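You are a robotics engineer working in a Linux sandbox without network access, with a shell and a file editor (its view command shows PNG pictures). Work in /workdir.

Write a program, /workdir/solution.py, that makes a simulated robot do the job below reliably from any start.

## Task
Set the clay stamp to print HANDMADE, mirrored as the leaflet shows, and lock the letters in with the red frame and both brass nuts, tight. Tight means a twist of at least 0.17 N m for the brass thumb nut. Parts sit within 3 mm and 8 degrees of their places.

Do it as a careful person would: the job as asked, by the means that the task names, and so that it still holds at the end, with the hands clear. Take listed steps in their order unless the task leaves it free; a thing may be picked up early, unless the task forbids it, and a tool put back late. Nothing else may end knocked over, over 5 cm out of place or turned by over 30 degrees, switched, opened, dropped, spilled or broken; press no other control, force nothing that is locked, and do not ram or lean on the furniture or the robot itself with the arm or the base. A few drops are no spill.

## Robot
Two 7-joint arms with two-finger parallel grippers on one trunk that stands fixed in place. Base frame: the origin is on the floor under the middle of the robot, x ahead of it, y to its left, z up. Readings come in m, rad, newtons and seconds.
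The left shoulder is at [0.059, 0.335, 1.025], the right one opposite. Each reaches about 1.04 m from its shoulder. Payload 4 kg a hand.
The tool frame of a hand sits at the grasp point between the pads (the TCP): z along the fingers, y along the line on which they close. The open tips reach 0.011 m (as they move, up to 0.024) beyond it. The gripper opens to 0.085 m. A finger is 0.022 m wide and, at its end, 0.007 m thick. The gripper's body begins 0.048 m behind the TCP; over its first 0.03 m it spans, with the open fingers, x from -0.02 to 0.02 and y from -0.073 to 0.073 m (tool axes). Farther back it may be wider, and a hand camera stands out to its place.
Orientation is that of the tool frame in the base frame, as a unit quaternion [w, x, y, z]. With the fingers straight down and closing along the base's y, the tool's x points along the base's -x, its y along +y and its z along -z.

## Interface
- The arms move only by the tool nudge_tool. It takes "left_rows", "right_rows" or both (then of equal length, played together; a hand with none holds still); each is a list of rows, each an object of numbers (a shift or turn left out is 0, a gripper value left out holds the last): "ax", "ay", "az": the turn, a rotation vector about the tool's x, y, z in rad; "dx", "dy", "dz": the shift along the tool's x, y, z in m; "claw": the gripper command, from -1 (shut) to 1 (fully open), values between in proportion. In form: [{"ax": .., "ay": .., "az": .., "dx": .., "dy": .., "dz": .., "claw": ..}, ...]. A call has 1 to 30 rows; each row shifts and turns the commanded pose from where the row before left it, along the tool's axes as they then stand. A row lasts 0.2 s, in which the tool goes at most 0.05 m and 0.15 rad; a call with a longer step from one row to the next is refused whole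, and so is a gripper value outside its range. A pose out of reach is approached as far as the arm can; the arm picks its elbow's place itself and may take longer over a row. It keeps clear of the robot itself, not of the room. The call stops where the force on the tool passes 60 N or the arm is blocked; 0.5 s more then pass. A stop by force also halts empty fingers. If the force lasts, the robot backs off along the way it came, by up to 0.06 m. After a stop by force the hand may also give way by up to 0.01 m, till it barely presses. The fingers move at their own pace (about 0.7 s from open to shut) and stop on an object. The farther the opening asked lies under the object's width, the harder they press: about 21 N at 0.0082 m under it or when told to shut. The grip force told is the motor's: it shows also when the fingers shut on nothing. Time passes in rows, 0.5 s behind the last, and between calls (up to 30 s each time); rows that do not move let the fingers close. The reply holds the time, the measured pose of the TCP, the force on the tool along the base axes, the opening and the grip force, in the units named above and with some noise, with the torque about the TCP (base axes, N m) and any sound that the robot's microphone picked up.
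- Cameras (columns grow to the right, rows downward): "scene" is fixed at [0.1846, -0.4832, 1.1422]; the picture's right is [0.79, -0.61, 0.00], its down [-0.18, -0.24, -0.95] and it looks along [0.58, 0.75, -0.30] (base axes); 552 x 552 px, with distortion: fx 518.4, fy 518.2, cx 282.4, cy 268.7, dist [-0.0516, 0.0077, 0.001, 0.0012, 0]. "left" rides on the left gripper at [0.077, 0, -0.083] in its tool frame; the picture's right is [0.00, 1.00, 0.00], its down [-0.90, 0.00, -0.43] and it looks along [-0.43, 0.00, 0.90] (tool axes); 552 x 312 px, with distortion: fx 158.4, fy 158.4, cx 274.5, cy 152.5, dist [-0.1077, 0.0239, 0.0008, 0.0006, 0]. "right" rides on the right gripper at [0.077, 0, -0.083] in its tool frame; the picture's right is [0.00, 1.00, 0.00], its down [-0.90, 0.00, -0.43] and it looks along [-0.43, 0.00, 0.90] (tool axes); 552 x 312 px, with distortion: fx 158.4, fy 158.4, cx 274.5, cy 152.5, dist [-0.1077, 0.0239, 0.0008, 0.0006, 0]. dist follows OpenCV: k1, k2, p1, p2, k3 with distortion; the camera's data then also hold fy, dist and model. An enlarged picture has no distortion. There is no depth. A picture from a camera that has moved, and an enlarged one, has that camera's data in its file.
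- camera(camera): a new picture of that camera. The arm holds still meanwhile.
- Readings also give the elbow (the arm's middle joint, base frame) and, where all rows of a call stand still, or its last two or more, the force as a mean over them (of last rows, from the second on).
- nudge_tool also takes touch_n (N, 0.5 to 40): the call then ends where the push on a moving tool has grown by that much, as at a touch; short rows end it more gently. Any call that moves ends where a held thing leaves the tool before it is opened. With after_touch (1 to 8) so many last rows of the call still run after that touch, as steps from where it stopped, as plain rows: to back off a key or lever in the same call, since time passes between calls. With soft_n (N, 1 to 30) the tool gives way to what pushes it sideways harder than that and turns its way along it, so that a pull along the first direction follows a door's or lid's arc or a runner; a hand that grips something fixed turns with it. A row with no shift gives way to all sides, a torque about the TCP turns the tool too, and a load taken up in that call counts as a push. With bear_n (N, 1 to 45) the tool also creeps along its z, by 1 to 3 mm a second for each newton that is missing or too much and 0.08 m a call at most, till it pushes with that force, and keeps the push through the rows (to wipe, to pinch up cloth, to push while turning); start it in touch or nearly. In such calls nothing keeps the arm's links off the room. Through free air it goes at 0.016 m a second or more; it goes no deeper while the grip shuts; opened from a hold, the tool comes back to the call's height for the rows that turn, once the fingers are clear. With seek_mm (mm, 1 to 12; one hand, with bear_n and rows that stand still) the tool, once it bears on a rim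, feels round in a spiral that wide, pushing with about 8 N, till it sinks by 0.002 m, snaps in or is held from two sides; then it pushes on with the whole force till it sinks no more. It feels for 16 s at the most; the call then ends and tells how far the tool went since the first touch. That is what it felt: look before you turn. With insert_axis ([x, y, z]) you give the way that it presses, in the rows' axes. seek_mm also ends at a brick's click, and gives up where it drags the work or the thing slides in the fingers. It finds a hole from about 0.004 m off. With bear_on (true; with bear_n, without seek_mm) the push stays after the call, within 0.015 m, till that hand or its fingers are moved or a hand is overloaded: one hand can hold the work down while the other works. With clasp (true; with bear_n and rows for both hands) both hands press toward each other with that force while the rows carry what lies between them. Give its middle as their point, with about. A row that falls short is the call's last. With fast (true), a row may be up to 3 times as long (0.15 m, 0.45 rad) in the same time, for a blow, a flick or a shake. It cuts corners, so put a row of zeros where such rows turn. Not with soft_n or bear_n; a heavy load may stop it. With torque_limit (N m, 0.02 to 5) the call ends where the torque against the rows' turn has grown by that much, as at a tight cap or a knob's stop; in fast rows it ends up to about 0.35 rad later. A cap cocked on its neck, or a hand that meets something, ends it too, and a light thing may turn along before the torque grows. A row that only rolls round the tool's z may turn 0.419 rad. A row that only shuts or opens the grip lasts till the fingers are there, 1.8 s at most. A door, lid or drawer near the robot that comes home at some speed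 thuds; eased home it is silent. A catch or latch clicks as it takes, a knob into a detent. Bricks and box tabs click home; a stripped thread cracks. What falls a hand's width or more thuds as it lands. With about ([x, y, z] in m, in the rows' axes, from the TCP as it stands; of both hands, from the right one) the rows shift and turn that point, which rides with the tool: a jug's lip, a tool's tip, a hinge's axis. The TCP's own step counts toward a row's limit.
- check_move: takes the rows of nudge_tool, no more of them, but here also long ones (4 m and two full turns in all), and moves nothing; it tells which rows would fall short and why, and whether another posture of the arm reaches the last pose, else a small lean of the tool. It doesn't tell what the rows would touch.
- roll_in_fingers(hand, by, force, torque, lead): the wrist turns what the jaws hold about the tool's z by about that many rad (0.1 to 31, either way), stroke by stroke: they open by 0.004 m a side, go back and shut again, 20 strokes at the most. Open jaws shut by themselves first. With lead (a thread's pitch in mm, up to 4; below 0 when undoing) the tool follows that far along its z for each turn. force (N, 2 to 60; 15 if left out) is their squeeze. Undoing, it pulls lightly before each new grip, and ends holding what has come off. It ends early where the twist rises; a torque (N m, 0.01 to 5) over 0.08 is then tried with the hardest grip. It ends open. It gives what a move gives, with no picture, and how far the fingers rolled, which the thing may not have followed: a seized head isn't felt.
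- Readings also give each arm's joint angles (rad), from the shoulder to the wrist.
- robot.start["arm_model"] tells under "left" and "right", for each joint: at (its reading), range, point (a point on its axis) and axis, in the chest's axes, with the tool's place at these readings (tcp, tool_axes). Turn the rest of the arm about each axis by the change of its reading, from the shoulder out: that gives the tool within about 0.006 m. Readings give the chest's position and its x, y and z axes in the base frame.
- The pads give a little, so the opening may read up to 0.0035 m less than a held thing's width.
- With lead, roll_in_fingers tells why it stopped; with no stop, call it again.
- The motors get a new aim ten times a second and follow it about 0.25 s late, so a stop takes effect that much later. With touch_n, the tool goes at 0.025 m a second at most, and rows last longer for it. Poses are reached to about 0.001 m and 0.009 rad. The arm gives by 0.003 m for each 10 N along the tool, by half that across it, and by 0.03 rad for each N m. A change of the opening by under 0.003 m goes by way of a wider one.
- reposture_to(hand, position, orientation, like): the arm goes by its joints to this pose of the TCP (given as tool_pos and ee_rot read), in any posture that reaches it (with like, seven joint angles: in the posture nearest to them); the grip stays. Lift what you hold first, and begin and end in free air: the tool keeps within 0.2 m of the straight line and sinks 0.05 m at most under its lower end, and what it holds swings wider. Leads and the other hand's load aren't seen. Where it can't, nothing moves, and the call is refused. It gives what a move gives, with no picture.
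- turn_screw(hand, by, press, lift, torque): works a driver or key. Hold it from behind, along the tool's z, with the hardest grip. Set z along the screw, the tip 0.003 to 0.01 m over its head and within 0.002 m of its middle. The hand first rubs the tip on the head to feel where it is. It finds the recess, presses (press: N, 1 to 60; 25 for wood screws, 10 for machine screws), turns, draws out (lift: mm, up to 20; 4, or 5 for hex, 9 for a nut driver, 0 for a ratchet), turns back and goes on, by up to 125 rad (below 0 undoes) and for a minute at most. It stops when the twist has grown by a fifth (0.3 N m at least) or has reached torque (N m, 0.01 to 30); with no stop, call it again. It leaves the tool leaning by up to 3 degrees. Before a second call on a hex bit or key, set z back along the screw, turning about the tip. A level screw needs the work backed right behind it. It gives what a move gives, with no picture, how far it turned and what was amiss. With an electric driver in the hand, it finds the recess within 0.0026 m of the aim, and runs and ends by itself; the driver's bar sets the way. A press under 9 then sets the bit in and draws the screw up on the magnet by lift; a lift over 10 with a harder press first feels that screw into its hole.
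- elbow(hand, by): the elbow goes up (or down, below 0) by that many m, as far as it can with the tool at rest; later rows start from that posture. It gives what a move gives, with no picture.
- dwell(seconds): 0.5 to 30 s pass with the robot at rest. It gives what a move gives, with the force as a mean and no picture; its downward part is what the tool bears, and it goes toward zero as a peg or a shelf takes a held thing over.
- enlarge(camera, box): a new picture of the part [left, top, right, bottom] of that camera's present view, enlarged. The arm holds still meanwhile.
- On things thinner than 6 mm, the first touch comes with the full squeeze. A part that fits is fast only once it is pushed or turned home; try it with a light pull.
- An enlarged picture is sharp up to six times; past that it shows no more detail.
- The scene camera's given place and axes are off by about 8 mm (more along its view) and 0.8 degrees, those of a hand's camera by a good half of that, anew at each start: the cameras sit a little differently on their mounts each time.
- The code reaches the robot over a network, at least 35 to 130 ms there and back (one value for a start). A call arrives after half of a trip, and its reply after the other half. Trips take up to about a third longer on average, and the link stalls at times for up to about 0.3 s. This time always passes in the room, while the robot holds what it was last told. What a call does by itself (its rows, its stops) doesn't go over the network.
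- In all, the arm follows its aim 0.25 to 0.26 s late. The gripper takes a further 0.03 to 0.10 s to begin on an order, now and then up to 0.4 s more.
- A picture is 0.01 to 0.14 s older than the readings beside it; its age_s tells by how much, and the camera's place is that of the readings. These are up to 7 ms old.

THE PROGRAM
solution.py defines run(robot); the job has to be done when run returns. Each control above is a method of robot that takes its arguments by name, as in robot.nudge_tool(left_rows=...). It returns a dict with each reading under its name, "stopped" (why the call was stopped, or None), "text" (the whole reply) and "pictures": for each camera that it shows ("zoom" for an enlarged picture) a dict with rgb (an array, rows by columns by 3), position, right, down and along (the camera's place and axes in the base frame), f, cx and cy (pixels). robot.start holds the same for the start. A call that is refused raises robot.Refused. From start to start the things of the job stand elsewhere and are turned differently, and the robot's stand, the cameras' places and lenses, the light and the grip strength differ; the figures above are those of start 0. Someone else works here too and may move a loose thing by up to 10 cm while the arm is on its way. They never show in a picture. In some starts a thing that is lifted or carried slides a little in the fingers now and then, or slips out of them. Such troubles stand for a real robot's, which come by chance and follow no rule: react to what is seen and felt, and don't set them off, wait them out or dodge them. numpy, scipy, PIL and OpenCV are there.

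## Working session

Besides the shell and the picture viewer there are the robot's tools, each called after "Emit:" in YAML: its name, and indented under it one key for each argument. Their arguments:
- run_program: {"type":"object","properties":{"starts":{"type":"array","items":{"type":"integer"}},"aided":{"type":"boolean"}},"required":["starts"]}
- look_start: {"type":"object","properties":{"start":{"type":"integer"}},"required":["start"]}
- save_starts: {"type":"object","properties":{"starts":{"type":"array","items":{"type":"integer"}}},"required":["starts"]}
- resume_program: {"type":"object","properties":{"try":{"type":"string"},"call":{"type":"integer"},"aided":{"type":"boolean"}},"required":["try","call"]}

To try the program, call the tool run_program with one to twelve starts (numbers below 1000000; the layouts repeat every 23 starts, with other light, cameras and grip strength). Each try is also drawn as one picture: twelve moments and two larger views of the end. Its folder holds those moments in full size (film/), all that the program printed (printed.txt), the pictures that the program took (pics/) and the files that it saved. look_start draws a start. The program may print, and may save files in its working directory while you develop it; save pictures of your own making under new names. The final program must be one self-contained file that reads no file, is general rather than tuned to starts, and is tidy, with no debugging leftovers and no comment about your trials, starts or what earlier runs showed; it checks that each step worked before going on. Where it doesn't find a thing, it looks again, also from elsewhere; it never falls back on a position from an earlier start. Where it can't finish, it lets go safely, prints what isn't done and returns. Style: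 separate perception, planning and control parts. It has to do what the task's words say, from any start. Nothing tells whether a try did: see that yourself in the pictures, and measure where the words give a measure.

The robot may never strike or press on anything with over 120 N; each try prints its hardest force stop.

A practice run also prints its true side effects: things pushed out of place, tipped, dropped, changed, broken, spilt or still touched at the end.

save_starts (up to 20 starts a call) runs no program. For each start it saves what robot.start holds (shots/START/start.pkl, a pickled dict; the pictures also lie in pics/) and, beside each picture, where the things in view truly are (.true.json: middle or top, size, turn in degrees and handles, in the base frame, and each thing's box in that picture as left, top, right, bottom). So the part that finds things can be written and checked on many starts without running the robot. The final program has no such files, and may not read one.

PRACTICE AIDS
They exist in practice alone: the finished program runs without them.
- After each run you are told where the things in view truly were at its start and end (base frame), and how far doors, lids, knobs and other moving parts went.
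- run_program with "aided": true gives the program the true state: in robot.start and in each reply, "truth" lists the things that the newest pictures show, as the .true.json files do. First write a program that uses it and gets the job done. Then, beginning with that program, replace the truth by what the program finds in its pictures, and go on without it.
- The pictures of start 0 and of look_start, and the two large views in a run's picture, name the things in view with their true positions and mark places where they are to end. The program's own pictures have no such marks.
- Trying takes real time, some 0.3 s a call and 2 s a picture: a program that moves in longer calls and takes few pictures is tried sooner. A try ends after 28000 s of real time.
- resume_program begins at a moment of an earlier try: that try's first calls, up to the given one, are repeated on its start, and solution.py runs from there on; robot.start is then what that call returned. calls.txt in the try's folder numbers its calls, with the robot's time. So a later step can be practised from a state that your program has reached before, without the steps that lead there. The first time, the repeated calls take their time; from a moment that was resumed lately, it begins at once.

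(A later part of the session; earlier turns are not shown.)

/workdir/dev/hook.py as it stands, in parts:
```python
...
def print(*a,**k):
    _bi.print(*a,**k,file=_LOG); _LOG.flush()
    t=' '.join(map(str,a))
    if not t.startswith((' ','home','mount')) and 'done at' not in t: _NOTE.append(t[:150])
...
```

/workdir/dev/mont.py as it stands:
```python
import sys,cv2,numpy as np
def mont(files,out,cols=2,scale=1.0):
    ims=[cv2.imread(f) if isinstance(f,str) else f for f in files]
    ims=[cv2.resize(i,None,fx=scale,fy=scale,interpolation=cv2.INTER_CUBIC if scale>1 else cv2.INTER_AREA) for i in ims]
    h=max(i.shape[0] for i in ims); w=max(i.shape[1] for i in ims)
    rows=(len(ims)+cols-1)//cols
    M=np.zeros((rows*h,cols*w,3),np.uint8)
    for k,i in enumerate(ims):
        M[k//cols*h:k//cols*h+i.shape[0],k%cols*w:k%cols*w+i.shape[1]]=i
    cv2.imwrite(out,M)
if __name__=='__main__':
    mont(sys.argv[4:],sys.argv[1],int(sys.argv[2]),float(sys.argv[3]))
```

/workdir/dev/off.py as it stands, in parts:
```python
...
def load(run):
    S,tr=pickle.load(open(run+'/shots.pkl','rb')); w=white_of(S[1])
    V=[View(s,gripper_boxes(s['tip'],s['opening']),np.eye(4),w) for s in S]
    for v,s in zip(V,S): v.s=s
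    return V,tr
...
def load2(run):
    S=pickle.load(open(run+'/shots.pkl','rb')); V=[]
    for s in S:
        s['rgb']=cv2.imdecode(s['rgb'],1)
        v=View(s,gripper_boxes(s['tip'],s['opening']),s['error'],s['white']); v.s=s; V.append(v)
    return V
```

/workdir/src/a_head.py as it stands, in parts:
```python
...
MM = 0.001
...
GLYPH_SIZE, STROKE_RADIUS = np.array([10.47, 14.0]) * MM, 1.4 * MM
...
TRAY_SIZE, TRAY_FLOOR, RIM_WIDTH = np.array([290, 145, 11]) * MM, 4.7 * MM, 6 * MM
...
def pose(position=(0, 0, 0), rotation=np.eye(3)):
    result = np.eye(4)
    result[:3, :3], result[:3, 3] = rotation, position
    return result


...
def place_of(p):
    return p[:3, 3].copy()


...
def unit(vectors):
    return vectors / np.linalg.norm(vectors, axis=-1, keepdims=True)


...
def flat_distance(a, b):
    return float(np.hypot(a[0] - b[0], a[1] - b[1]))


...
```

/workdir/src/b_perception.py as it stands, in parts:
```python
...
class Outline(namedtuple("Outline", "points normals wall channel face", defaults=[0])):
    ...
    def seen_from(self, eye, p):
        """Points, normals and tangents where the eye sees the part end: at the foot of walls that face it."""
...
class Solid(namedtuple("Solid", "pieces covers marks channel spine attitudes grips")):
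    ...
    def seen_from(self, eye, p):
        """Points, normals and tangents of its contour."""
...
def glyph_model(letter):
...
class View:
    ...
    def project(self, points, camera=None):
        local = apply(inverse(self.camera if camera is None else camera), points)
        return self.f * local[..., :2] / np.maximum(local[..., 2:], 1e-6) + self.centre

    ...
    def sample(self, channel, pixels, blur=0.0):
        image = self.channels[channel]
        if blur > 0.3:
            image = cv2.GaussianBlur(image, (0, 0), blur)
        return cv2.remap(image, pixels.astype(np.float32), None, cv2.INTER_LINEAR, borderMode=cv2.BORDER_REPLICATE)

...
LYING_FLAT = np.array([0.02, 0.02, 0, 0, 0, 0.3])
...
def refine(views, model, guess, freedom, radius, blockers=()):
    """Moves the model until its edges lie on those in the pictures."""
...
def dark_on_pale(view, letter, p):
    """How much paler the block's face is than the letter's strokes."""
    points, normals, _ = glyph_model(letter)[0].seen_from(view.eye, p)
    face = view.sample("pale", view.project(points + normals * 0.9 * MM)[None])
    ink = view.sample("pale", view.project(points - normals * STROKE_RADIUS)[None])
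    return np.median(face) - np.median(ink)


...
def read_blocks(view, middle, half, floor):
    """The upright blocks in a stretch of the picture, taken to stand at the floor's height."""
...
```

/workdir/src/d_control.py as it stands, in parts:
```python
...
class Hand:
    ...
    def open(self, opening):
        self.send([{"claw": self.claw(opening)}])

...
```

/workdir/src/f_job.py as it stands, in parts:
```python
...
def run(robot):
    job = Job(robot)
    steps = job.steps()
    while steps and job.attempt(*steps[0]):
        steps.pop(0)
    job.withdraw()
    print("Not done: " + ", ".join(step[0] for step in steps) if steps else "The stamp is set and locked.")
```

```bash
cd /workdir && sed -n 107,175p runs/032_start42/log.txt | grep -v views_round | cut -c1-150; cat dev/off.py; cd dev; python3 - <<'E'
import pickle
from off import *
for n,t,b in pickle.load(open('/workdir/runs/032_start42/states.pkl','rb')):
    d=pickle.loads(b)[0]
    print(n,t,d['block_count'],d['filled'],[(l,p[:2,3].round(3).tolist()) for l,p in d['blocks']])
E
```

```text
letter 6 (A): done at 331 s
   [46 wide_view 338.6]
   tuck [0.155  0.1123 1.3727] [0.1958 0.183  1.3968] 341.3 None
   [47 wide_view 343.3]
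  fallen [0.70544249 0.29359888 0.75498014] [0.73436922 0.25865316 0.74531638] 91 0.48 85
   [51 wide_view 361.9]
   [52 wide_view 364.1]
   [53 wide_view 367.9]
  fallen [ 0.769015   -0.2019608   0.75498014] [ 0.75595062 -0.2285252   0.74395585] 55 0.44 123
   [57 wide_view 385.9]
   [58 wide_view 389.4]
   [59 wide_view 391.7]
   [60 wide_view 396.5]
   tuck [0.2604 0.4435 1.3763] [0.261  0.3951 1.3883] 399.1 None
   [61 wide_view 401.1]
   [62 wide_view 404.9]
  fallen [0.72458822 0.02486755 0.75498014] [0.73529782 0.00191967 0.76376344] 123 0.48 150
   [66 wide_view 415.5]
   tuck [0.2697 0.0266 1.224 ] [0.318  0.1079 1.2716] 422.5 None
   [67 inspect_block 425.7]
   [68 measure_held 434.1]
  slide [ 0.2 -0.  -0. ] -0.0 0.93 0.02
   tuck [0.389  0.4732 1.2488] [0.3757 0.3604 1.299 ] 444.9 None
   [69 look_at_pocket 446.9]
  pocket [ 0.  -0.2] 0.97 1.0 40 0.0
  touch 0.4
   [70 measure_held 453.3]
  slide [-0.38  0.2   0.  ] -0.0 0.93 0.02
  felt -1.7
   [71 letter_sits 462.9]
  holder [-0.2 -0.1] 0.92 103
  sits [-0.1  -0.22] 0.2 0.96
letter 7 (D): done at 463 s
   [72 wide_view 469.2]
  fallen [0.72485864 0.21391231 0.75498014] [0.71219561 0.19969999 0.75184491] 7 0.56 186
   [76 wide_view 481.9]
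  fallen [0.70896548 0.26518496 0.75498014] [0.74146588 0.26224476 0.75635698] 91 0.42 100
  fallen [0.71096699 0.29908665 0.75498014] [0.72194564 0.31464672 0.78416305] 127 0.24 57
   [83 wide_view 512.1]
   [84 wide_view 514.5]
   [85 wide_view 519.1]
  fallen [ 0.76785782 -0.20027659  0.75498014] [ 0.79069003 -0.2100628   0.76330904] 105 0.44 111
   [89 wide_view 537.9]
   [90 wide_view 541.5]
   [91 wide_view 543.8]
   [92 wide_view 548.5]
   [93 wide_view 551.0]
   [94 wide_view 554.9]
import sys,pickle,time
sys.path.insert(0,'/workdir/dev')
from mont import mont
for f in ('a_head','b_perception'): exec(open(f'/workdir/src/{f}.py').read())
np.set_printoptions(linewidth=200,suppress=True,precision=2)
def load(run):
    S,tr=pickle.load(open(run+'/shots.pkl','rb')); w=white_of(S[1])
    V=[View(s,gripper_boxes(s['tip'],s['opening']),np.eye(4),w) for s in S]
    for v,s in zip(V,S): v.s=s
    return V,tr
def draw(v,items,k=2):
    im=cv2.resize(v.s['rgb'][...,::-1],None,fx=k,fy=k,interpolation=cv2.INTER_CUBIC)
    for model,p in items:
        for o in model:
            P,_,_=o.seen_from(v.eye,p)
            if not len(P): continue
            s=v.sees(P)
            for q,ok in zip((v.project(P)+.5)*k-.5,s):
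                if abs(q).max()<1e4: cv2.circle(im,tuple(q.round().astype(int)),1,(0,255,0) if ok else (255,0,0),-1)
    return im
def tw(p): return np.r_[place_of(p),rotation_vector(p[:3,:3])]*1e3
def tp(t,z): return level_pose(np.r_[t['centre'][:2],z],t['yaw']*DEG)
def err(p,q): return np.r_[(place_of(p)-place_of(q))*1e3,wrap(yaw_of(p)-yaw_of(q))/DEG]
def load2(run):
    S=pickle.load(open(run+'/shots.pkl','rb')); V=[]
    for s in S:
        s['rgb']=cv2.imdecode(s['rgb'],1)
        v=View(s,gripper_boxes(s['tip'],s['opening']),s['error'],s['white']); v.s=s; V.append(v)
    return V
survey 0.0 8 0 []
letter 1 (H) 78.8 8 0 [('N', [0.628, 0.225]), ('T', [0.568, 0.226]), ('A', [0.623, 0.025]), ('D', [0.564, 0.026]), ('M', [0.624, 0.075]), ('E', [0.565, 0.076]), ('K', [0.626, 0.125]), ('H', [0.566, 0.126]), ('D', [0.627, 0.175]), ('A', [0.566, 0.176])]
letter 2 (A) 118.9 10 1 [('N', [0.628, 0.225]), ('T', [0.568, 0.226]), ('A', [0.623, 0.025]), ('D', [0.564, 0.026]), ('M', [0.624, 0.075]), ('E', [0.565, 0.076]), ('D', [0.627, 0.175]), ('A', [0.566, 0.176]), ('K', [0.625, 0.125])]
letter 3 (N) 156.2 10 2 [('N', [0.628, 0.225]), ('T', [0.568, 0.226]), ('M', [0.624, 0.075]), ('E', [0.565, 0.076]), ('D', [0.627, 0.175]), ('A', [0.566, 0.176]), ('K', [0.625, 0.125]), ('D', [0.564, 0.026])]
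letter 4 (D) 188.1 10 3 [('M', [0.624, 0.075]), ('E', [0.565, 0.076]), ('D', [0.627, 0.175]), ('A', [0.566, 0.176]), ('K', [0.625, 0.125]), ('D', [0.564, 0.026]), ('T', [0.568, 0.226]), ('T', [0.576, 0.192])]
letter 5 (M) 258.1 11 4 [('M', [0.624, 0.075]), ('E', [0.565, 0.076]), ('D', [0.627, 0.175]), ('A', [0.566, 0.176]), ('K', [0.625, 0.125]), ('T', [0.568, 0.226]), ('T', [0.576, 0.192])]
letter 6 (A) 295.5 11 5 [('D', [0.627, 0.175]), ('A', [0.566, 0.176]), ('K', [0.625, 0.125]), ('T', [0.568, 0.226]), ('T', [0.576, 0.192]), ('E', [0.565, 0.077])]
letter 7 (D) 331.0 11 6 [('K', [0.625, 0.125]), ('T', [0.568, 0.226]), ('E', [0.565, 0.077]), ('D', [0.627, 0.175])]
letter 8 (E) 462.9 11 7 [('E', [0.565, 0.076]), ('T', [0.568, 0.226]), ('A', [0.625, 0.123])]
frame 609.4 11 8 [('T', [0.568, 0.227]), ('A', [0.625, 0.123])]
left nut 705.1 11 8 [('T', [0.568, 0.227]), ('A', [0.625, 0.123])]
right nut 981.3 11 8 [('T', [0.568, 0.227]), ('A', [0.625, 0.123])]
end 1273.0 11 8 [('T', [0.568, 0.227]), ('A', [0.625, 0.123])]
```

```bash
cd /workdir && grep -n "inspect_block" runs/032_start42/log.txt | head -4; cd dev; cat > t30.py <<'E'
from off import *
V=load2('/workdir/runs/032_start42')
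for i,v in enumerate(V[:100]):
    if v.s['tag'] in('inspect_block','look_along','wide_view'):
        bl=read_blocks(v,v.eye,(0.26,0.26),0.74+TRAY_FLOOR)
        out=[]
        for b in bl:
            f=refine([v],glyph_model(b.letter),b.pose,LYING_FLAT,1.3*MM)
            out.append(f"{b.letter}{b.pose[:2,3].round(3).tolist()} {f.agreement:.2f} {dark_on_pale(v,b.letter,b.pose):.2f} {np.degrees(np.arccos(unit(v.eye-place_of(b.pose))[2])):.0f}")
        print(i,v.s['tag'],' | '.join(out))
E
python3 t30.py
```

```text
24:   [15 inspect_block 89.3]
37:   [20 inspect_block 122.7]
52:   [25 inspect_block 160.5]
66:   [30 inspect_block 201.7]
0 wide_view A[0.624, 0.025] 0.68 1.10 17 | M[0.626, 0.074] 0.66 0.89 11 | E[0.569, 0.076] 0.90 0.95 5 | K[0.628, 0.123] 0.85 0.91 11 | D[0.629, 0.172] 0.64 0.95 17 | N[0.63, 0.221] 0.66 1.22 25 | T[0.571, 0.223] 0.71 1.00 23 | H[0.569, 0.124] 0.79 0.95 5 | A[0.569, 0.173] 0.68 1.22 14
11 wide_view A[0.622, 0.025] 0.70 1.03 17 | D[0.564, 0.027] 0.80 0.88 14 | M[0.624, 0.075] 0.92 0.91 10 | E[0.565, 0.077] 0.94 0.96 5 | H[0.566, 0.126] 0.80 0.93 6 | D[0.627, 0.175] 0.79 0.94 17 | A[0.565, 0.176] 0.84 1.20 15 | N[0.628, 0.225] 0.71 1.17 25 | T[0.568, 0.226] 0.71 1.27 24 | K[0.626, 0.125] 0.95 1.01 11
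12 look_along E[0.565, 0.076] 0.95 0.79 25 | M[0.625, 0.075] 0.82 0.65 29 | K[0.626, 0.125] 0.69 1.00 21 | H[0.566, 0.126] 0.82 0.64 15 | D[0.627, 0.175] 0.81 1.07 15 | A[0.566, 0.176] 0.82 1.11 4 | N[0.628, 0.225] 0.76 1.22 17 | T[0.568, 0.226] 0.89 1.35 8
13 look_along A[0.623, 0.025] 0.80 1.17 16 | D[0.564, 0.026] 0.82 1.04 7 | M[0.624, 0.075] 0.66 1.22 15 | E[0.565, 0.076] 0.96 1.23 5 | K[0.626, 0.125] 0.63 1.39 21 | H[0.566, 0.126] 0.74 1.36 16 | D[0.627, 0.175] 0.78 1.39 29 | A[0.566, 0.176] 0.81 1.44 26
14 wide_view 
15 inspect_block K[0.625, 0.125] 1.00 1.23 18 | H[0.566, 0.126] 1.00 1.00 0
20 inspect_block A[0.623, 0.025] 0.95 1.14 0 | D[0.564, 0.026] 1.00 0.96 18
25 inspect_block N[0.628, 0.225] 1.00 0.99 0 | T[0.568, 0.226] 1.00 1.22 18 | T[0.576, 0.192] 0.84 0.30 19
30 inspect_block D[0.627, 0.021] 1.00 1.33 19
31 inspect_block D[0.627, 0.021] 1.00 1.13 0
36 inspect_block E[0.565, 0.077] 0.97 1.03 18 | M[0.625, 0.075] 1.00 1.05 0
41 inspect_block D[0.627, 0.175] 1.00 1.05 18 | A[0.567, 0.176] 0.93 1.18 0
46 wide_view E[0.565, 0.077] 0.91 0.93 5 | K[0.626, 0.125] 0.93 0.98 11 | D[0.627, 0.175] 0.71 0.96 17 | T[0.568, 0.226] 0.96 1.17 24 | D[0.727, 0.114] 0.82 1.11 27 | A[0.726, 0.152] 0.80 1.28 29 | H[0.725, 0.057] 0.89 1.07 28 | A[0.725, 0.075] 0.77 1.16 27 | N[0.726, 0.095] 0.96 1.08 27 | M[0.727, 0.133] 0.79 1.07 28
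47 wide_view H[0.724, 0.057] 0.98 1.01 9 | A[0.724, 0.075] 0.82 1.06 6 | M[0.725, 0.132] 0.75 0.97 7 | N[0.725, 0.094] 0.84 0.92 3 | D[0.725, 0.114] 0.94 0.96 4
51 wide_view E[0.565, 0.077] 0.92 0.74 30 | K[0.626, 0.126] 0.69 0.85 23 | D[0.627, 0.175] 0.69 0.81 16 | T[0.568, 0.227] 0.96 1.01 4 | A[0.727, 0.151] 0.77 1.11 31
52 wide_view A[0.725, 0.151] 0.79 0.97 18 | A[0.723, 0.074] 0.64 0.89 30
53 wide_view H[0.725, 0.058] 0.91 1.29 35 | E[0.565, 0.076] 0.86 1.06 29 | K[0.626, 0.125] 0.61 1.21 37 | M[0.727, 0.134] 0.87 1.24 42 | A[0.725, 0.076] 0.80 1.29 37 | N[0.725, 0.096] 0.84 1.24 39 | D[0.727, 0.115] 0.97 1.18 41
57 wide_view H[0.724, 0.058] 0.91 1.11 26 | A[0.723, 0.076] 0.77 1.30 29 | N[0.724, 0.096] 0.84 1.16 32 | D[0.725, 0.115] 0.91 1.08 35 | M[0.725, 0.134] 0.87 1.21 37 | A[0.725, 0.153] 0.73 1.35 39
58 wide_view E[0.565, 0.077] 0.94 0.89 10 | K[0.626, 0.125] 0.90 0.98 10 | D[0.626, 0.175] 0.77 0.92 17 | H[0.726, 0.056] 0.89 1.23 33 | D[0.727, 0.114] 0.94 1.11 31 | A[0.725, 0.075] 0.80 1.24 32 | N[0.726, 0.094] 0.87 1.08 31 | A[0.726, 0.151] 0.80 1.31 32 | M[0.727, 0.132] 0.82 1.11 31
59 wide_view A[0.725, 0.152] 0.70 1.11 10 | H[0.724, 0.057] 0.98 0.90 15 | A[0.724, 0.075] 0.73 1.01 11 | N[0.724, 0.095] 0.81 0.93 7 | D[0.726, 0.114] 0.82 0.93 5 | M[0.725, 0.132] 0.84 0.98 7
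60 wide_view E[0.565, 0.076] 0.95 0.72 37 | K[0.626, 0.125] 0.76 0.92 30 | D[0.627, 0.175] 0.79 0.83 21 | T[0.568, 0.226] 0.96 0.95 7
61 wide_view A[0.625, 0.123] 0.84 0.50 37 | A[0.724, 0.073] 0.64 0.65 37 | A[0.726, 0.151] 0.75 0.93 24
62 wide_view H[0.725, 0.058] 0.85 1.28 38 | N[0.726, 0.096] 0.87 1.34 42 | D[0.727, 0.115] 0.84 1.26 44 | A[0.725, 0.077] 0.80 1.31 40
66 wide_view 
67 inspect_block D[0.627, 0.175] 1.00 1.27 0
72 wide_view E[0.565, 0.077] 0.91 0.97 6 | K[0.626, 0.125] 0.93 0.99 10 | T[0.568, 0.226] 0.87 1.13 24 | H[0.725, 0.057] 0.88 1.05 28 | A[0.725, 0.075] 0.80 1.13 27 | D[0.727, 0.114] 0.93 1.12 27 | A[0.726, 0.152] 0.77 1.21 29 | N[0.726, 0.095] 0.90 1.06 27 | M[0.727, 0.133] 0.90 1.08 28 | D[0.728, 0.171] 0.82 1.10 30
76 wide_view A[0.724, 0.075] 0.82 1.05 5 | A[0.725, 0.151] 0.73 1.13 11 | N[0.725, 0.094] 0.99 0.95 3 | M[0.725, 0.132] 0.90 0.94 7 | D[0.727, 0.171] 0.71 0.98 15
83 wide_view E[0.565, 0.077] 0.96 0.71 30 | K[0.626, 0.125] 0.76 0.93 24 | T[0.568, 0.226] 0.93 1.02 4 | D[0.728, 0.17] 0.69 1.03 30 | A[0.727, 0.151] 0.77 1.12 31
84 wide_view D[0.727, 0.17] 0.79 0.79 14 | A[0.724, 0.074] 0.64 0.78 30
85 wide_view H[0.726, 0.058] 0.91 1.29 35 | E[0.565, 0.076] 0.87 1.11 29 | N[0.726, 0.096] 0.86 1.23 39 | D[0.727, 0.115] 0.88 1.16 40 | K[0.626, 0.125] 0.59 1.19 36 | M[0.727, 0.134] 0.85 1.24 42 | A[0.727, 0.153] 0.82 1.40 44 | A[0.725, 0.076] 0.73 1.31 37
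89 wide_view A[0.725, 0.153] 0.77 1.39 39 | A[0.723, 0.076] 0.75 1.32 29 | N[0.724, 0.096] 0.94 1.19 31 | D[0.725, 0.115] 0.85 1.10 34 | M[0.725, 0.134] 0.87 1.26 37 | H[0.724, 0.058] 0.94 1.15 26
90 wide_view E[0.565, 0.078] 0.87 0.89 10 | K[0.626, 0.126] 0.86 0.94 10 | H[0.726, 0.057] 1.00 1.17 33 | A[0.725, 0.075] 0.82 1.20 32 | N[0.726, 0.095] 0.87 1.10 31 | D[0.727, 0.114] 0.88 1.05 31 | A[0.726, 0.152] 0.80 1.34 32 | M[0.727, 0.132] 0.84 1.08 31
91 wide_view A[0.723, 0.075] 0.77 1.08 10 | D[0.725, 0.114] 0.88 0.93 5 | A[0.725, 0.151] 0.73 1.13 11 | N[0.724, 0.095] 0.90 0.95 6 | M[0.725, 0.132] 0.77 1.01 7
92 wide_view E[0.565, 0.076] 0.92 0.69 37 | K[0.626, 0.125] 0.71 0.91 30 | T[0.568, 0.227] 0.93 0.97 8 | D[0.729, 0.169] 0.88 1.15 35
93 wide_view A[0.625, 0.123] 0.82 0.53 37 | A[0.723, 0.073] 0.64 0.62 37 | A[0.726, 0.151] 0.75 0.94 24
94 wide_view N[0.726, 0.096] 0.86 1.28 43 | D[0.727, 0.115] 0.89 1.29 45 | H[0.725, 0.058] 0.85 1.28 39 | A[0.725, 0.077] 0.75 1.32 41
```

```bash
cd /workdir/dev && python3 - <<'E'
from off import *
V=load2('/workdir/runs/032_start42')
mont([V[i].s['rgb'][...,::-1] for i in (25,30,61,73)],'/workdir/pics/m1.png',2,1.2)
E
```

```text
(no output)
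```

View /workdir/pics/m1.png

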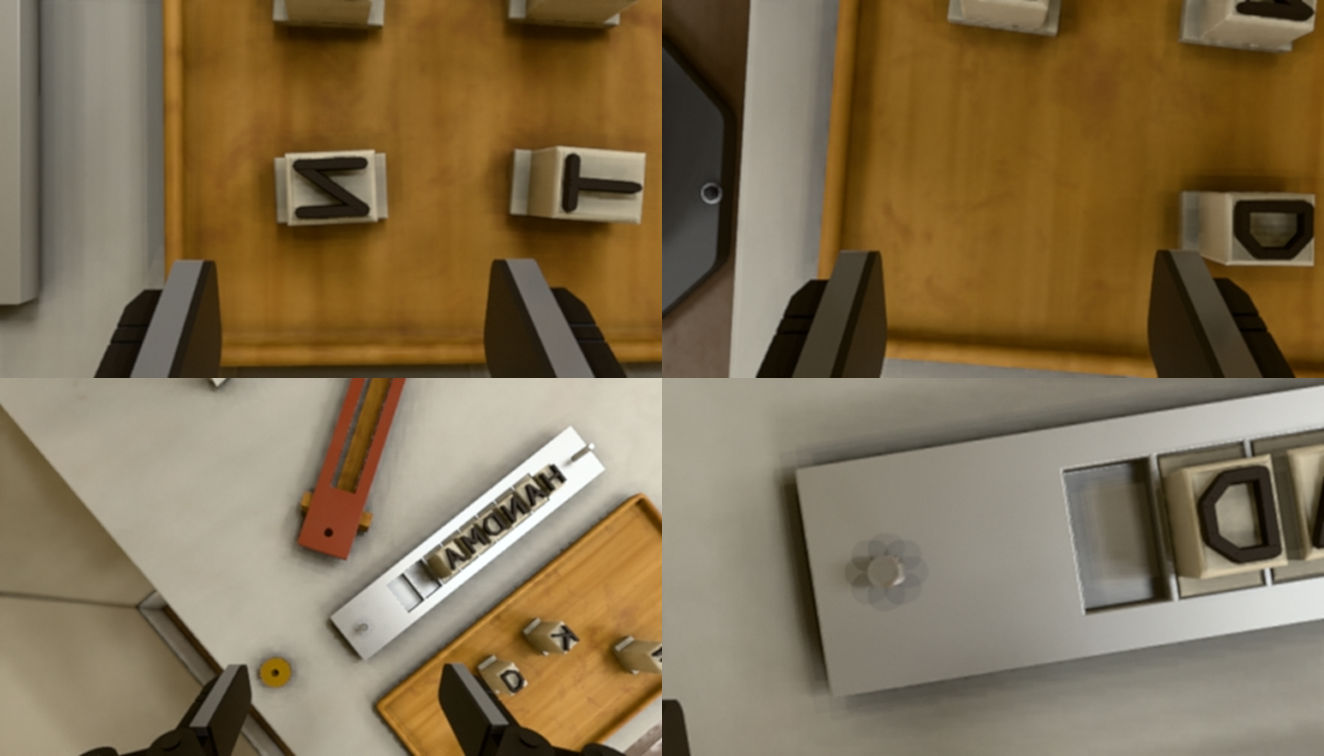

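```bash
cd /workdir && grep -h "  fallen" runs/02[5-9]*/log.txt runs/03[0-1]*/log.txt 2>/dev/null | awk '{print $(NF-2),$(NF-1),$NF}' | sort -k2 -n | tr '\n' ';'; echo; nproc; cd dev; cat > t31.py <<'E'
from off import *
import glob,multiprocessing as mp
def job(run):
    try: V=load2(run)
    except Exception: return []
    R=[]
    for i,v in enumerate(V):
        if v.s['tag'] in('inspect_block','look_along','wide_view') and i>10:
            for b in read_blocks(v,v.eye,(0.26,0.26),0.74+TRAY_FLOOR):
                f=refine([v],glyph_model(b.letter),b.pose,LYING_FLAT,1.3*MM)
                R.append((run[-11:],i,v.s['tag'],b.letter,b.pose[:2,3].round(3).tolist(),round(f.agreement,2),round(float(dark_on_pale(v,b.letter,b.pose)),2),round(np.degrees(np.arccos(unit(v.eye-place_of(b.pose))[2])))))
    return R
if __name__=='__main__':
    runs=sorted(glob.glob('/workdir/runs/03[0-2]_start*'))
    with mp.Pool(4) as p: R=sum(p.map(job,runs),[])
    pickle.dump(R,open('/workdir/dev/t31.pkl','wb'))
    print(len(R)); print(np.histogram([r[6] for r in R],np.arange(0.2,1.3,0.05)))
    for r in sorted(R,key=lambda r:r[6])[:70]: print(*r)
E
timeout 560 python3 t31.py
```

```text
180 0.0 0;90 0.0 0;45 0.15 44;98 0.35 60;83 0.37 77;58 0.39 111;77 0.39 108;97 0.39 118;103 0.4 128;54 0.4 117;51 0.41 121;55 0.41 122;93 0.41 138;33 0.42 138;99 0.42 115;109 0.43 130;53 0.43 125;92 0.43 142;92 0.44 143;101 0.45 126;90 0.45 84;94 0.45 116;100 0.47 130;101 0.47 142;93 0.47 144;91 0.49 149;94 0.49 164;95 0.49 142;95 0.49 164;91 0.5 95;91 0.51 98;93 0.51 149;106 0.52 159;100 0.53 139;120 0.53 171;99 0.53 166;97 0.56 183;97 0.57 188;97 0.58 190;98 0.59 194;98 0.59 195;98 0.6 197;99 0.6 197;93 0.67 206;100 0.72 223;80 0.74 220;89 0.75 232;89 0.75 238;92 0.75 210;98 0.75 226;100 0.76 255;88 0.76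 234;90 0.76 236;97 0.76 231;86 0.77 239;98 0.78 237;89 0.79 243;179 0.8 240;179 0.8 241;87 0.8 231;179 0.81 242;98 0.81 236;101 0.82 274;179 0.83 247;90 0.83 247;102 0.84 262;102 0.84 302;87 0.84 245;178 0.85 290;179 0.86 294;179 0.86 297;180 0.86 257;86 0.86 252;97 0.86 270;97 0.86 277;178 0.87 297;180 0.87 270;89 0.87 261;96 0.87 275;97 0.87 279;179 0.88 302;88 0.88 259;179 0.9 269;179 0.91 270;179 0.92 275;179 0.92 275;180 0.92 277;179 0.94 280;
2
```

```bash
cd /workdir/dev; ls /workdir/runs | grep -c "03[0-2]_"; sed -i "s/glob.glob('\/workdir\/runs\/03\[0-2\]_start\*')/glob.glob('\/workdir\/runs\/03[1-2]_start*')/; s/mp.Pool(4)/mp.Pool(2)/; s/^from off import \*/import os; os.environ['OMP_NUM_THREADS']=os.environ['OPENBLAS_NUM_THREADS']='1'\nfrom off import *\ncv2.setNumThreads(0)/" t31.py; time timeout 560 python3 t31.py
```

```text
28
2283
(array([  0,   1,   6,   4,   7,  11,  12,   9,  15,  29,  35,  36,  46,  55, 113, 138, 153, 136, 162, 175, 158]), array([0.2 , 0.25, 0.3 , 0.35, 0.4 , 0.45, 0.5 , 0.55, 0.6 , 0.65, 0.7 , 0.75, 0.8 , 0.85, 0.9 , 0.95, 1.  , 1.05, 1.1 , 1.15, 1.2 , 1.25]))
031_start12 59 wide_view T [0.827, 0.165] 0.7 0.26 42
031_start12 69 look_along T [0.787, 0.039] 0.73 0.3 19
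/031_start2 28 look_along A [0.777, 0.147] 0.82 0.3 20
/031_start4 52 wide_view A [0.845, 0.141] 0.77 0.3 21
032_start42 25 inspect_block T [0.576, 0.192] 0.84 0.3 19
031_start19 68 look_along A [0.781, 0.186] 0.82 0.34 20
032_start38 66 wide_view N [0.751, 0.099] 0.64 0.34 27
031_start12 68 look_along M [0.733, 0.126] 0.97 0.35 17
031_start12 90 look_along M [0.733, 0.126] 0.97 0.35 17
032_start43 86 wide_view T [0.841, -0.003] 0.89 0.36 24
031_start20 50 look_along N [0.726, 0.053] 0.86 0.37 23
031_start20 39 look_along N [0.726, 0.052] 0.8 0.4 24
032_start32 25 inspect_block T [0.577, 0.173] 0.86 0.4 18
031_start12 12 look_along H [0.564, 0.134] 0.98 0.42 16
/031_start4 25 inspect_block T [0.581, 0.218] 0.77 0.43 18
032_start37 14 wide_view A [0.797, 0.074] 0.84 0.43 13
032_start33 14 wide_view A [0.809, 0.069] 0.82 0.44 14
032_start39 12 look_along H [0.581, 0.081] 1.0 0.44 15
031_start19 15 inspect_block T [0.583, 0.166] 0.67 0.45 5
032_start36 12 look_along H [0.571, 0.118] 1.0 0.45 15
031_start19 57 wide_view A [0.707, 0.096] 0.86 0.46 37
032_start37 12 look_along H [0.563, 0.148] 0.98 0.46 17
031_start16 91 wide_view N [0.741, 0.095] 0.77 0.47 27
031_start19 148 wide_view M [0.724, 0.13] 0.66 0.47 21
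032_start33 12 look_along H [0.571, 0.106] 1.0 0.47 16
031_start13 12 look_along H [0.571, 0.118] 1.0 0.48 15
/031_start4 61 look_along M [0.737, 0.088] 0.98 0.48 16
031_start12 119 wide_view K [0.734, 0.112] 0.71 0.49 24
031_start16 91 wide_view T [0.753, 0.255] 0.76 0.49 4
032_start42 61 wide_view A [0.625, 0.123] 0.84 0.5 37
031_start20 12 look_along H [0.562, 0.096] 1.0 0.51 16
/031_start4 63 wide_view A [0.689, 0.165] 0.84 0.51 24
031_start16 12 look_along H [0.582, 0.081] 1.0 0.52 15
032_start35 12 look_along H [0.564, 0.134] 0.97 0.52 15
032_start37 12 look_along M [0.625, 0.101] 0.98 0.52 30
031_start20 12 look_along M [0.623, 0.047] 0.93 0.53 30
/031_start4 12 look_along M [0.633, 0.102] 0.98 0.53 29
032_start42 93 wide_view A [0.625, 0.123] 0.82 0.53 37
/031_start4 12 look_along H [0.572, 0.151] 1.0 0.54 16
/031_start4 100 wide_view N [0.741, 0.048] 0.69 0.54 34
032_start38 12 look_along H [0.573, 0.105] 0.79 0.54 16
031_start12 91 look_along A [0.785, 0.035] 0.73 0.55 19
031_start16 70 wide_view A [0.638, 0.083] 0.8 0.55 12
031_start11 32 wide_view M [0.631, -0.036] 0.85 0.56 27
031_start12 25 inspect_block T [0.577, 0.199] 0.82 0.56 19
032_start32 12 look_along M [0.632, 0.059] 0.85 0.58 29
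032_start32 12 look_along H [0.57, 0.107] 0.89 0.58 16
032_start40 12 look_along H [0.567, 0.096] 0.88 0.58 16
031_start11 12 look_along H [0.576, 0.018] 0.91 0.59 16
/031_start4 74 inspect_block K [0.632, 0.152] 1.0 0.59 15
031_start11 21 wide_view M [0.632, -0.036] 0.89 0.6 27
031_start11 25 wide_view M [0.631, -0.037] 0.87 0.6 27
032_start33 12 look_along M [0.633, 0.059] 0.96 0.6 29
032_start37 12 look_along K [0.623, 0.151] 0.93 0.6 22
032_start37 12 look_along E [0.565, 0.098] 0.98 0.61 27
032_start43 12 look_along H [0.562, 0.096] 1.0 0.61 16
031_start12 12 look_along E [0.56, 0.084] 0.98 0.62 26
/031_start4 124 wide_view T [0.686, 0.211] 0.73 0.62 12
032_start38 12 look_along M [0.634, 0.058] 0.87 0.62 29
032_start42 93 wide_view A [0.723, 0.073] 0.64 0.62 37
031_start16 60 wide_view A [0.74, 0.061] 0.82 0.63 7
032_start32 81 wide_view T [0.745, 0.05] 0.71 0.63 37
032_start33 12 look_along E [0.573, 0.056] 1.0 0.64 26
032_start34 11 wide_view M [0.63, -0.036] 0.87 0.64 27
032_start42 12 look_along H [0.566, 0.126] 0.82 0.64 15
031_start11 11 wide_view M [0.631, -0.036] 0.85 0.65 27
032_start42 12 look_along M [0.625, 0.075] 0.82 0.65 29
032_start42 61 wide_view A [0.724, 0.073] 0.64 0.65 37
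032_start43 12 look_along M [0.623, 0.047] 0.98 0.65 29
031_start12 90 look_along D [0.735, 0.107] 0.78 0.66 21
real	1m12.341s
user	2m10.897s
sys	0m3.139s
```

```bash
cd /workdir/dev; cat > t32.py <<'E'
import os; os.environ['OMP_NUM_THREADS']=os.environ['OPENBLAS_NUM_THREADS']='1'
from off import *
cv2.setNumThreads(0)
import glob,multiprocessing as mp
def feats(view,letter,p):
    points, normals, _ = glyph_model(letter)[0].seen_from(view.eye, p)
    face = view.sample("pale", view.project(points + normals * 0.9 * MM)[None]).ravel()
    ink = view.sample("pale", view.project(points - normals * STROKE_RADIUS)[None]).ravel()
    return [np.median(face),np.median(ink),np.percentile(face,15),np.percentile(face-ink,15),np.percentile(face-ink,25)]
def job(run):
    try: V=load2(run)
    except Exception: return []
    R=[]
    for i,v in enumerate(V):
        if v.s['tag'] in('inspect_block','look_along','wide_view') and i>10:
            t=v.s['truth']
            if t is not None and not isinstance(t,list): t=t.get('things')
            for b in read_blocks(v,v.eye,(0.26,0.26),0.74+TRAY_FLOOR):
                f=refine([v],glyph_model(b.letter),b.pose,LYING_FLAT,1.3*MM)
                lab='?'
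                if t is not None:
                    near=[x for x in t if 'block' in x['name'] and flat_distance(x['centre'],place_of(b.pose))<0.008]
                    lab='ok' if any(x['name'].split()[1].upper()==b.letter for x in near) else 'misread' if near else 'phantom'
                R.append((run[-11:],i,v.s['tag'],b.letter,b.pose[:2,3].round(3).tolist(),lab,round(np.degrees(np.arccos(unit(v.eye-place_of(b.pose))[2]))),round(f.agreement,2),round(f.count/len(glyph_model(b.letter)[0].points),2),*[round(float(x),2) for x in feats(v,b.letter,b.pose)]))
    return R
if __name__=='__main__':
    runs=sorted(glob.glob('/workdir/runs/03[0-2]_start*'))
    with mp.Pool(2) as p: R=sum(p.map(job,runs,1),[])
    pickle.dump(R,open('/workdir/dev/t32.pkl','wb'))
E
time timeout 560 python3 t32.py; python3 - <<'E'
import pickle,collections
R=pickle.load(open('/workdir/dev/t32.pkl','rb'))
print(collections.Counter(r[5] for r in R))
for r in R:
    if r[5] in('phantom','misread'): print(*r)
print()
for r in sorted([r for r in R if r[5] in('ok','?')],key=lambda r:r[-2])[:45]: print(*r)
E
```

```text
Counter({'ok': 2942, '?': 793, 'phantom': 27, 'misread': 10})
/030_start2 43 look_along A [0.777, 0.146] phantom 20 0.8 0.8 -0.96 -1.31 -1.31 0.07 0.13
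030_start21 11 wide_view T [0.563, 0.192] phantom 10 0.82 0.82 -1.19 -1.71 -1.46 0.11 0.17
030_start22 104 wide_view A [0.676, 0.021] phantom 23 0.82 0.82 -0.53 -0.9 -1.48 -0.14 0.09
030_start22 119 wide_view T [0.681, 0.018] phantom 24 0.89 0.89 -0.73 -1.34 -1.24 0.06 0.16
/030_start6 118 wide_view T [0.677, 0.044] phantom 22 0.89 0.89 -0.5 -0.89 -1.34 -0.34 -0.29
/030_start6 122 wide_view T [0.691, 0.043] phantom 14 0.71 0.71 -0.62 -0.96 -1.03 -0.03 0.25
/030_start7 66 wide_view K [0.736, 0.099] misread 27 0.69 0.69 -0.23 -0.81 -0.77 0.17 0.32
/030_start7 76 wide_view K [0.736, 0.098] misread 26 0.66 0.66 -0.11 -0.86 -0.71 0.26 0.34
/030_start7 87 wide_view K [0.736, 0.098] misread 27 0.71 0.71 -0.16 -0.78 -0.72 0.23 0.3
/030_start7 92 wide_view T [0.671, 0.223] phantom 29 0.71 0.71 -0.83 -1.17 -1.57 -0.08 0.0
/030_start7 96 wide_view K [0.736, 0.098] misread 26 0.8 0.8 -0.16 -0.89 -0.68 0.29 0.38
/030_start8 14 wide_view T [0.829, 0.127] phantom 18 0.76 0.76 -1.31 -1.84 -1.64 0.0 0.05
/030_start8 18 look_along A [0.804, 0.133] phantom 25 0.82 0.82 -0.84 -1.34 -1.79 0.02 0.2
/030_start8 34 inspect_block T [0.588, 0.192] phantom 18 0.8 0.78 -1.38 -1.89 -1.79 0.08 0.11
/030_start8 83 wide_view T [0.829, 0.127] phantom 18 0.73 0.73 -1.34 -1.86 -1.59 0.0 0.05
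/030_start8 94 wide_view T [0.699, 0.08] phantom 9 0.8 0.8 -0.86 -1.49 -1.39 -0.0 0.04
031_start12 25 inspect_block T [0.577, 0.199] phantom 19 0.82 0.8 -1.31 -1.88 -1.75 0.02 0.11
031_start12 59 wide_view M [0.734, 0.091] misread 31 0.82 0.82 -0.4 -1.56 -0.79 0.72 0.8
031_start12 59 wide_view T [0.827, 0.165] phantom 42 0.7 0.69 -1.55 -1.81 -1.64 0.16 0.17
031_start12 69 look_along T [0.787, 0.039] phantom 19 0.73 0.73 -0.88 -1.17 -1.28 -0.03 0.08
031_start12 91 look_along A [0.785, 0.035] phantom 19 0.73 0.73 -0.79 -1.33 -0.94 0.17 0.37
031_start12 119 wide_view K [0.734, 0.112] misread 24 0.71 0.71 -0.18 -0.66 -0.51 0.35 0.43
031_start12 120 wide_view T [0.552, 0.135] phantom 9 0.76 0.76 -1.1 -1.88 -1.55 0.01 0.18
031_start13 97 wide_view N [0.759, 0.164] misread 16 0.7 0.7 -0.15 -1.11 -0.94 0.1 0.45
031_start16 60 wide_view A [0.74, 0.061] misread 7 0.82 0.82 -0.92 -1.55 -1.18 0.35 0.4
031_start16 70 wide_view A [0.638, 0.083] phantom 12 0.8 0.8 -1.29 -1.84 -1.71 0.02 0.13
031_start16 91 wide_view T [0.753, 0.255] phantom 4 0.76 0.76 -0.81 -1.3 -1.16 0.02 0.06
031_start19 15 inspect_block T [0.583, 0.166] phantom 5 0.67 0.67 -1.35 -1.8 -1.73 0.08 0.1
031_start19 57 wide_view A [0.707, 0.096] phantom 37 0.86 0.86 -0.28 -0.74 -0.55 0.15 0.19
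031_start19 68 look_along A [0.781, 0.186] phantom 20 0.82 0.82 -0.82 -1.16 -1.51 -0.25 -0.02
/031_start2 28 look_along A [0.777, 0.147] phantom 20 0.82 0.82 -1.02 -1.32 -1.44 0.09 0.19
/031_start4 25 inspect_block T [0.581, 0.218] phantom 18 0.77 0.76 -1.45 -1.88 -1.79 0.03 0.09
/031_start4 52 wide_view A [0.845, 0.141] phantom 21 0.77 0.77 -1.03 -1.33 -1.14 0.2 0.26
/031_start4 63 wide_view A [0.689, 0.165] phantom 24 0.84 0.84 -0.36 -0.87 -0.62 0.18 0.23
/031_start4 100 wide_view K [0.738, 0.074] misread 30 0.69 0.69 -0.19 -1.02 -0.89 0.3 0.4
/031_start4 109 wide_view K [0.738, 0.074] misread 30 0.69 0.69 -0.28 -1.08 -0.84 0.33 0.4
/031_start4 124 wide_view T [0.686, 0.211] phantom 12 0.73 0.73 -1.09 -1.71 -1.4 0.04 0.22

/031_start2 120 wide_view D [0.724, 0.082] ok 29 0.79 0.79 0.15 -0.79 -1.14 -0.59 0.75
/031_start2 66 wide_view N [0.725, 0.063] ok 31 0.71 0.71 -0.41 -1.19 -1.13 -0.54 0.22
/031_start4 100 wide_view N [0.741, 0.048] ok 34 0.69 0.69 -0.49 -1.03 -1.15 -0.52 0.05
/031_start2 120 wide_view M [0.724, 0.102] ok 26 0.73 0.73 -0.16 -0.96 -1.13 -0.51 0.55
/030_start7 96 wide_view N [0.735, 0.073] ok 30 0.71 0.71 -0.28 -0.99 -1.1 -0.44 0.28
/030_start4 47 look_along H [0.559, 0.164] ok 14 1.0 1.0 -0.23 -0.77 -1.12 -0.42 0.6
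/030_start7 87 wide_view N [0.735, 0.073] ok 31 0.71 0.71 -0.35 -0.87 -1.07 -0.41 0.22
/030_start7 76 wide_view N [0.735, 0.073] ok 30 0.7 0.7 -0.25 -0.9 -1.03 -0.37 0.32
/030_start7 66 wide_view N [0.735, 0.074] ok 31 0.69 0.69 -0.33 -0.9 -1.02 -0.33 0.27
032_start38 66 wide_view N [0.751, 0.099] ? 27 0.64 0.64 -0.52 -0.86 -1.1 -0.33 0.11
030_start21 84 wide_view N [0.731, 0.098] ok 26 0.74 0.74 -0.33 -1.12 -0.91 -0.3 0.07
031_start12 90 look_along D [0.735, 0.107] ok 21 0.78 0.78 -0.09 -0.75 -1.01 -0.3 0.39
031_start16 91 wide_view N [0.741, 0.095] ok 27 0.77 0.77 -0.2 -0.66 -0.88 -0.3 0.39
031_start20 39 look_along N [0.726, 0.052] ok 24 0.8 0.8 -0.32 -0.72 -0.95 -0.3 0.36
/030_start4 48 look_along H [0.559, 0.163] ok 19 0.98 0.98 -0.01 -1.27 -1.54 -0.28 1.01
031_start20 50 look_along N [0.726, 0.053] ok 23 0.86 0.86 -0.32 -0.69 -0.94 -0.27 0.43
030_start22 66 wide_view N [0.741, 0.068] ok 31 0.71 0.71 -0.31 -0.78 -0.99 -0.26 0.24
/030_start4 37 look_along H [0.56, 0.164] ok 18 1.0 1.0 -0.02 -1.29 -1.53 -0.26 1.0
031_start20 13 look_along H [0.562, 0.096] ok 16 1.0 1.0 0.09 -1.14 -1.37 -0.26 1.02
031_start19 148 wide_view M [0.724, 0.13] ok 21 0.66 0.66 -0.33 -0.81 -1.01 -0.24 0.18
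030_start21 66 wide_view N [0.731, 0.098] ok 26 0.74 0.74 -0.22 -0.93 -0.78 -0.23 0.36
/030_start4 105 inspect_block N [0.631, 0.252] ok 15 1.0 0.9 -0.27 -1.37 -1.55 -0.23 0.83
/030_start4 59 look_along H [0.56, 0.164] ok 13 1.0 1.0 -0.29 -0.84 -0.99 -0.22 0.6
/030_start4 60 look_along H [0.56, 0.163] ok 19 0.95 0.95 -0.03 -1.33 -1.54 -0.22 1.0
030_start22 87 wide_view N [0.741, 0.068] ok 31 0.64 0.64 -0.42 -0.81 -0.91 -0.21 0.14
031_start12 13 look_along H [0.564, 0.133] ok 17 0.95 0.95 0.02 -1.16 -1.36 -0.21 0.96
032_start33 13 look_along H [0.57, 0.106] ? 15 0.97 0.97 0.0 -1.12 -1.33 -0.21 0.9
/030_start4 117 inspect_block N [0.631, 0.252] ok 15 1.0 0.87 -0.36 -1.43 -1.62 -0.2 0.79
031_start13 79 wide_view M [0.759, 0.142] ok 20 0.74 0.74 -0.43 -1.13 -1.0 -0.17 0.52
/031_start4 100 wide_view D [0.735, 0.125] ok 22 0.79 0.79 0.03 -0.89 -0.94 -0.17 0.8
/030_start4 36 look_along H [0.56, 0.164] ok 13 1.0 1.0 -0.31 -0.87 -0.98 -0.16 0.46
031_start13 97 wide_view M [0.759, 0.142] ok 19 0.74 0.74 -0.51 -1.18 -1.05 -0.16 0.46
031_start12 12 look_along E [0.56, 0.084] ok 26 0.98 0.73 0.1 -0.52 -0.69 -0.15 0.12
031_start13 12 look_along E [0.565, 0.068] ok 25 1.0 1.0 0.07 -0.65 -0.78 -0.15 0.15
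031_start13 13 look_along H [0.571, 0.118] ok 17 0.98 0.98 -0.09 -1.27 -1.41 -0.13 0.95
/030_start1 63 inspect_block M [0.614, -0.0] ok 16 1.0 1.0 -0.11 -1.34 -1.43 -0.12 0.94
030_start22 13 look_along H [0.57, 0.094] ok 15 0.88 0.88 0.04 -1.14 -1.26 -0.12 0.92
032_start37 13 look_along H [0.563, 0.148] ? 16 0.95 0.95 0.02 -1.03 -1.16 -0.12 0.89
032_start39 13 look_along H [0.581, 0.08] ? 16 1.0 1.0 0.0 -1.21 -1.31 -0.12 1.03
/030_start6 31 look_along E [0.575, 0.055] ok 25 1.0 1.0 0.19 -0.47 -0.55 -0.11 0.08
031_start12 90 look_along M [0.733, 0.126] ok 17 0.97 0.97 -0.48 -0.83 -0.89 -0.11 0.13
032_start35 12 look_along E [0.561, 0.084] ? 26 1.0 0.74 0.14 -0.6 -0.71 -0.11 0.1
031_start16 13 look_along H [0.582, 0.08] ok 17 0.88 0.88 0.16 -1.04 -1.13 -0.1 0.92
032_start36 13 look_along H [0.571, 0.118] ? 17 0.92 0.92 0.1 -1.12 -1.2 -0.1 0.95
032_start41 12 look_along E [0.575, 0.077] ? 25 0.93 0.88 0.13 -0.57 -0.68 -0.1 0.07
real	2m0.367s
user	3m43.905s
sys	0m6.026s
```

```bash
cd /workdir/dev; python3 - <<'E'
import pickle,collections
R=pickle.load(open('/workdir/dev/t32.pkl','rb'))
for r in sorted([r for r in R if r[5] in('ok','?')],key=lambda r:r[9])[:40]: print(*r)
E
```

```text
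032_start42 25 inspect_block T [0.576, 0.192] ? 19 0.84 0.82 -1.58 -1.89 -1.83 0.02 0.04
032_start32 25 inspect_block T [0.577, 0.173] ? 18 0.86 0.84 -1.48 -1.88 -1.81 0.05 0.08
032_start33 14 wide_view A [0.809, 0.069] ? 14 0.82 0.82 -0.81 -1.25 -0.98 0.07 0.35
032_start37 14 wide_view A [0.797, 0.074] ? 13 0.84 0.84 -0.69 -1.12 -0.75 0.17 0.31
032_start43 86 wide_view T [0.841, -0.003] ? 24 0.89 0.89 -0.54 -0.9 -0.94 -0.05 0.09
032_start38 66 wide_view N [0.751, 0.099] ? 27 0.64 0.64 -0.52 -0.86 -1.1 -0.33 0.11
031_start13 97 wide_view M [0.759, 0.142] ok 19 0.74 0.74 -0.51 -1.18 -1.05 -0.16 0.46
/031_start4 100 wide_view N [0.741, 0.048] ok 34 0.69 0.69 -0.49 -1.03 -1.15 -0.52 0.05
031_start12 90 look_along M [0.733, 0.126] ok 17 0.97 0.97 -0.48 -0.83 -0.89 -0.11 0.13
/030_start4 76 look_along M [0.633, 0.102] ok 29 0.93 0.68 -0.47 -0.96 -0.9 -0.04 -0.01
031_start12 68 look_along M [0.733, 0.126] ok 17 0.97 0.97 -0.46 -0.81 -0.79 -0.07 0.18
/030_start8 24 inspect_block M [0.644, 0.074] ok 14 1.0 1.0 -0.45 -0.86 -0.8 0.02 0.18
/030_start8 63 wide_view M [0.753, 0.139] ok 35 0.79 0.79 -0.45 -1.23 -1.04 0.19 0.63
031_start13 70 wide_view H [0.758, 0.065] ok 41 1.0 1.0 -0.45 -1.36 -0.96 0.31 0.69
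/030_start8 63 wide_view N [0.758, 0.1] ok 39 0.63 0.63 -0.43 -1.21 -0.94 0.21 0.4
031_start13 79 wide_view M [0.759, 0.142] ok 20 0.74 0.74 -0.43 -1.13 -1.0 -0.17 0.52
030_start22 87 wide_view N [0.741, 0.068] ok 31 0.64 0.64 -0.42 -0.81 -0.91 -0.21 0.14
/031_start4 61 look_along M [0.737, 0.088] ok 16 0.98 0.98 -0.42 -0.89 -0.87 -0.04 0.24
/030_start2 30 inspect_block D [0.576, 0.033] ok 0 1.0 1.0 -0.41 -1.55 -0.65 0.94 1.0
030_start22 45 inspect_block D [0.624, 0.15] ok 0 1.0 1.0 -0.41 -1.57 -0.71 0.88 0.99
/030_start7 78 wide_view H [0.734, 0.035] ok 42 0.97 0.97 -0.41 -1.13 -0.8 0.3 0.54
/031_start2 66 wide_view N [0.725, 0.063] ok 31 0.71 0.71 -0.41 -1.19 -1.13 -0.54 0.22
/030_start4 21 look_along M [0.633, 0.102] ok 29 0.93 0.68 -0.4 -0.92 -0.82 -0.04 0.06
/030_start4 76 look_along H [0.56, 0.105] ok 25 1.0 0.94 -0.4 -0.74 -0.67 0.07 0.29
/030_start4 69 look_along M [0.633, 0.102] ok 29 0.93 0.68 -0.39 -0.88 -0.81 -0.03 -0.0
031_start12 30 inspect_block D [0.557, 0.034] ok 0 1.0 1.0 -0.39 -1.48 -0.78 0.7 0.95
032_start34 11 wide_view M [0.63, -0.036] ? 27 0.87 0.87 -0.39 -1.03 -0.75 0.24 0.32
030_start21 80 wide_view N [0.734, 0.098] ok 36 0.89 0.89 -0.38 -1.23 -0.88 0.14 0.64
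/031_start4 30 inspect_block D [0.573, 0.052] ok 0 1.0 1.0 -0.38 -1.57 -0.8 0.77 0.94
032_start42 57 wide_view N [0.724, 0.096] ? 32 0.84 0.84 -0.38 -1.54 -0.68 0.78 0.82
032_start42 89 wide_view N [0.724, 0.096] ? 31 0.94 0.94 -0.38 -1.57 -0.83 0.76 0.79
032_start32 81 wide_view T [0.745, 0.05] ? 37 0.71 0.71 -0.37 -1.0 -1.43 -0.05 0.05
032_start42 57 wide_view H [0.724, 0.058] ? 26 0.91 0.91 -0.37 -1.48 -0.67 0.82 0.85
030_start21 101 wide_view H [0.735, 0.06] ok 40 0.97 0.97 -0.36 -1.4 -0.75 0.29 0.48
/030_start4 36 look_along M [0.633, 0.102] ok 29 0.93 0.68 -0.36 -0.9 -0.83 -0.02 0.02
/030_start4 117 inspect_block N [0.631, 0.252] ok 15 1.0 0.87 -0.36 -1.43 -1.62 -0.2 0.79
032_start32 45 inspect_block D [0.628, 0.159] ? 0 1.0 1.0 -0.36 -1.61 -0.88 0.71 1.02
032_start35 30 inspect_block D [0.557, 0.034] ? 0 1.0 1.0 -0.36 -1.54 -0.88 0.67 0.98
032_start42 89 wide_view H [0.724, 0.058] ? 26 0.94 0.94 -0.36 -1.51 -0.96 0.58 0.83
030_start21 117 wide_view N [0.733, 0.098] ok 36 0.83 0.83 -0.35 -1.29 -0.91 0.1 0.62
```

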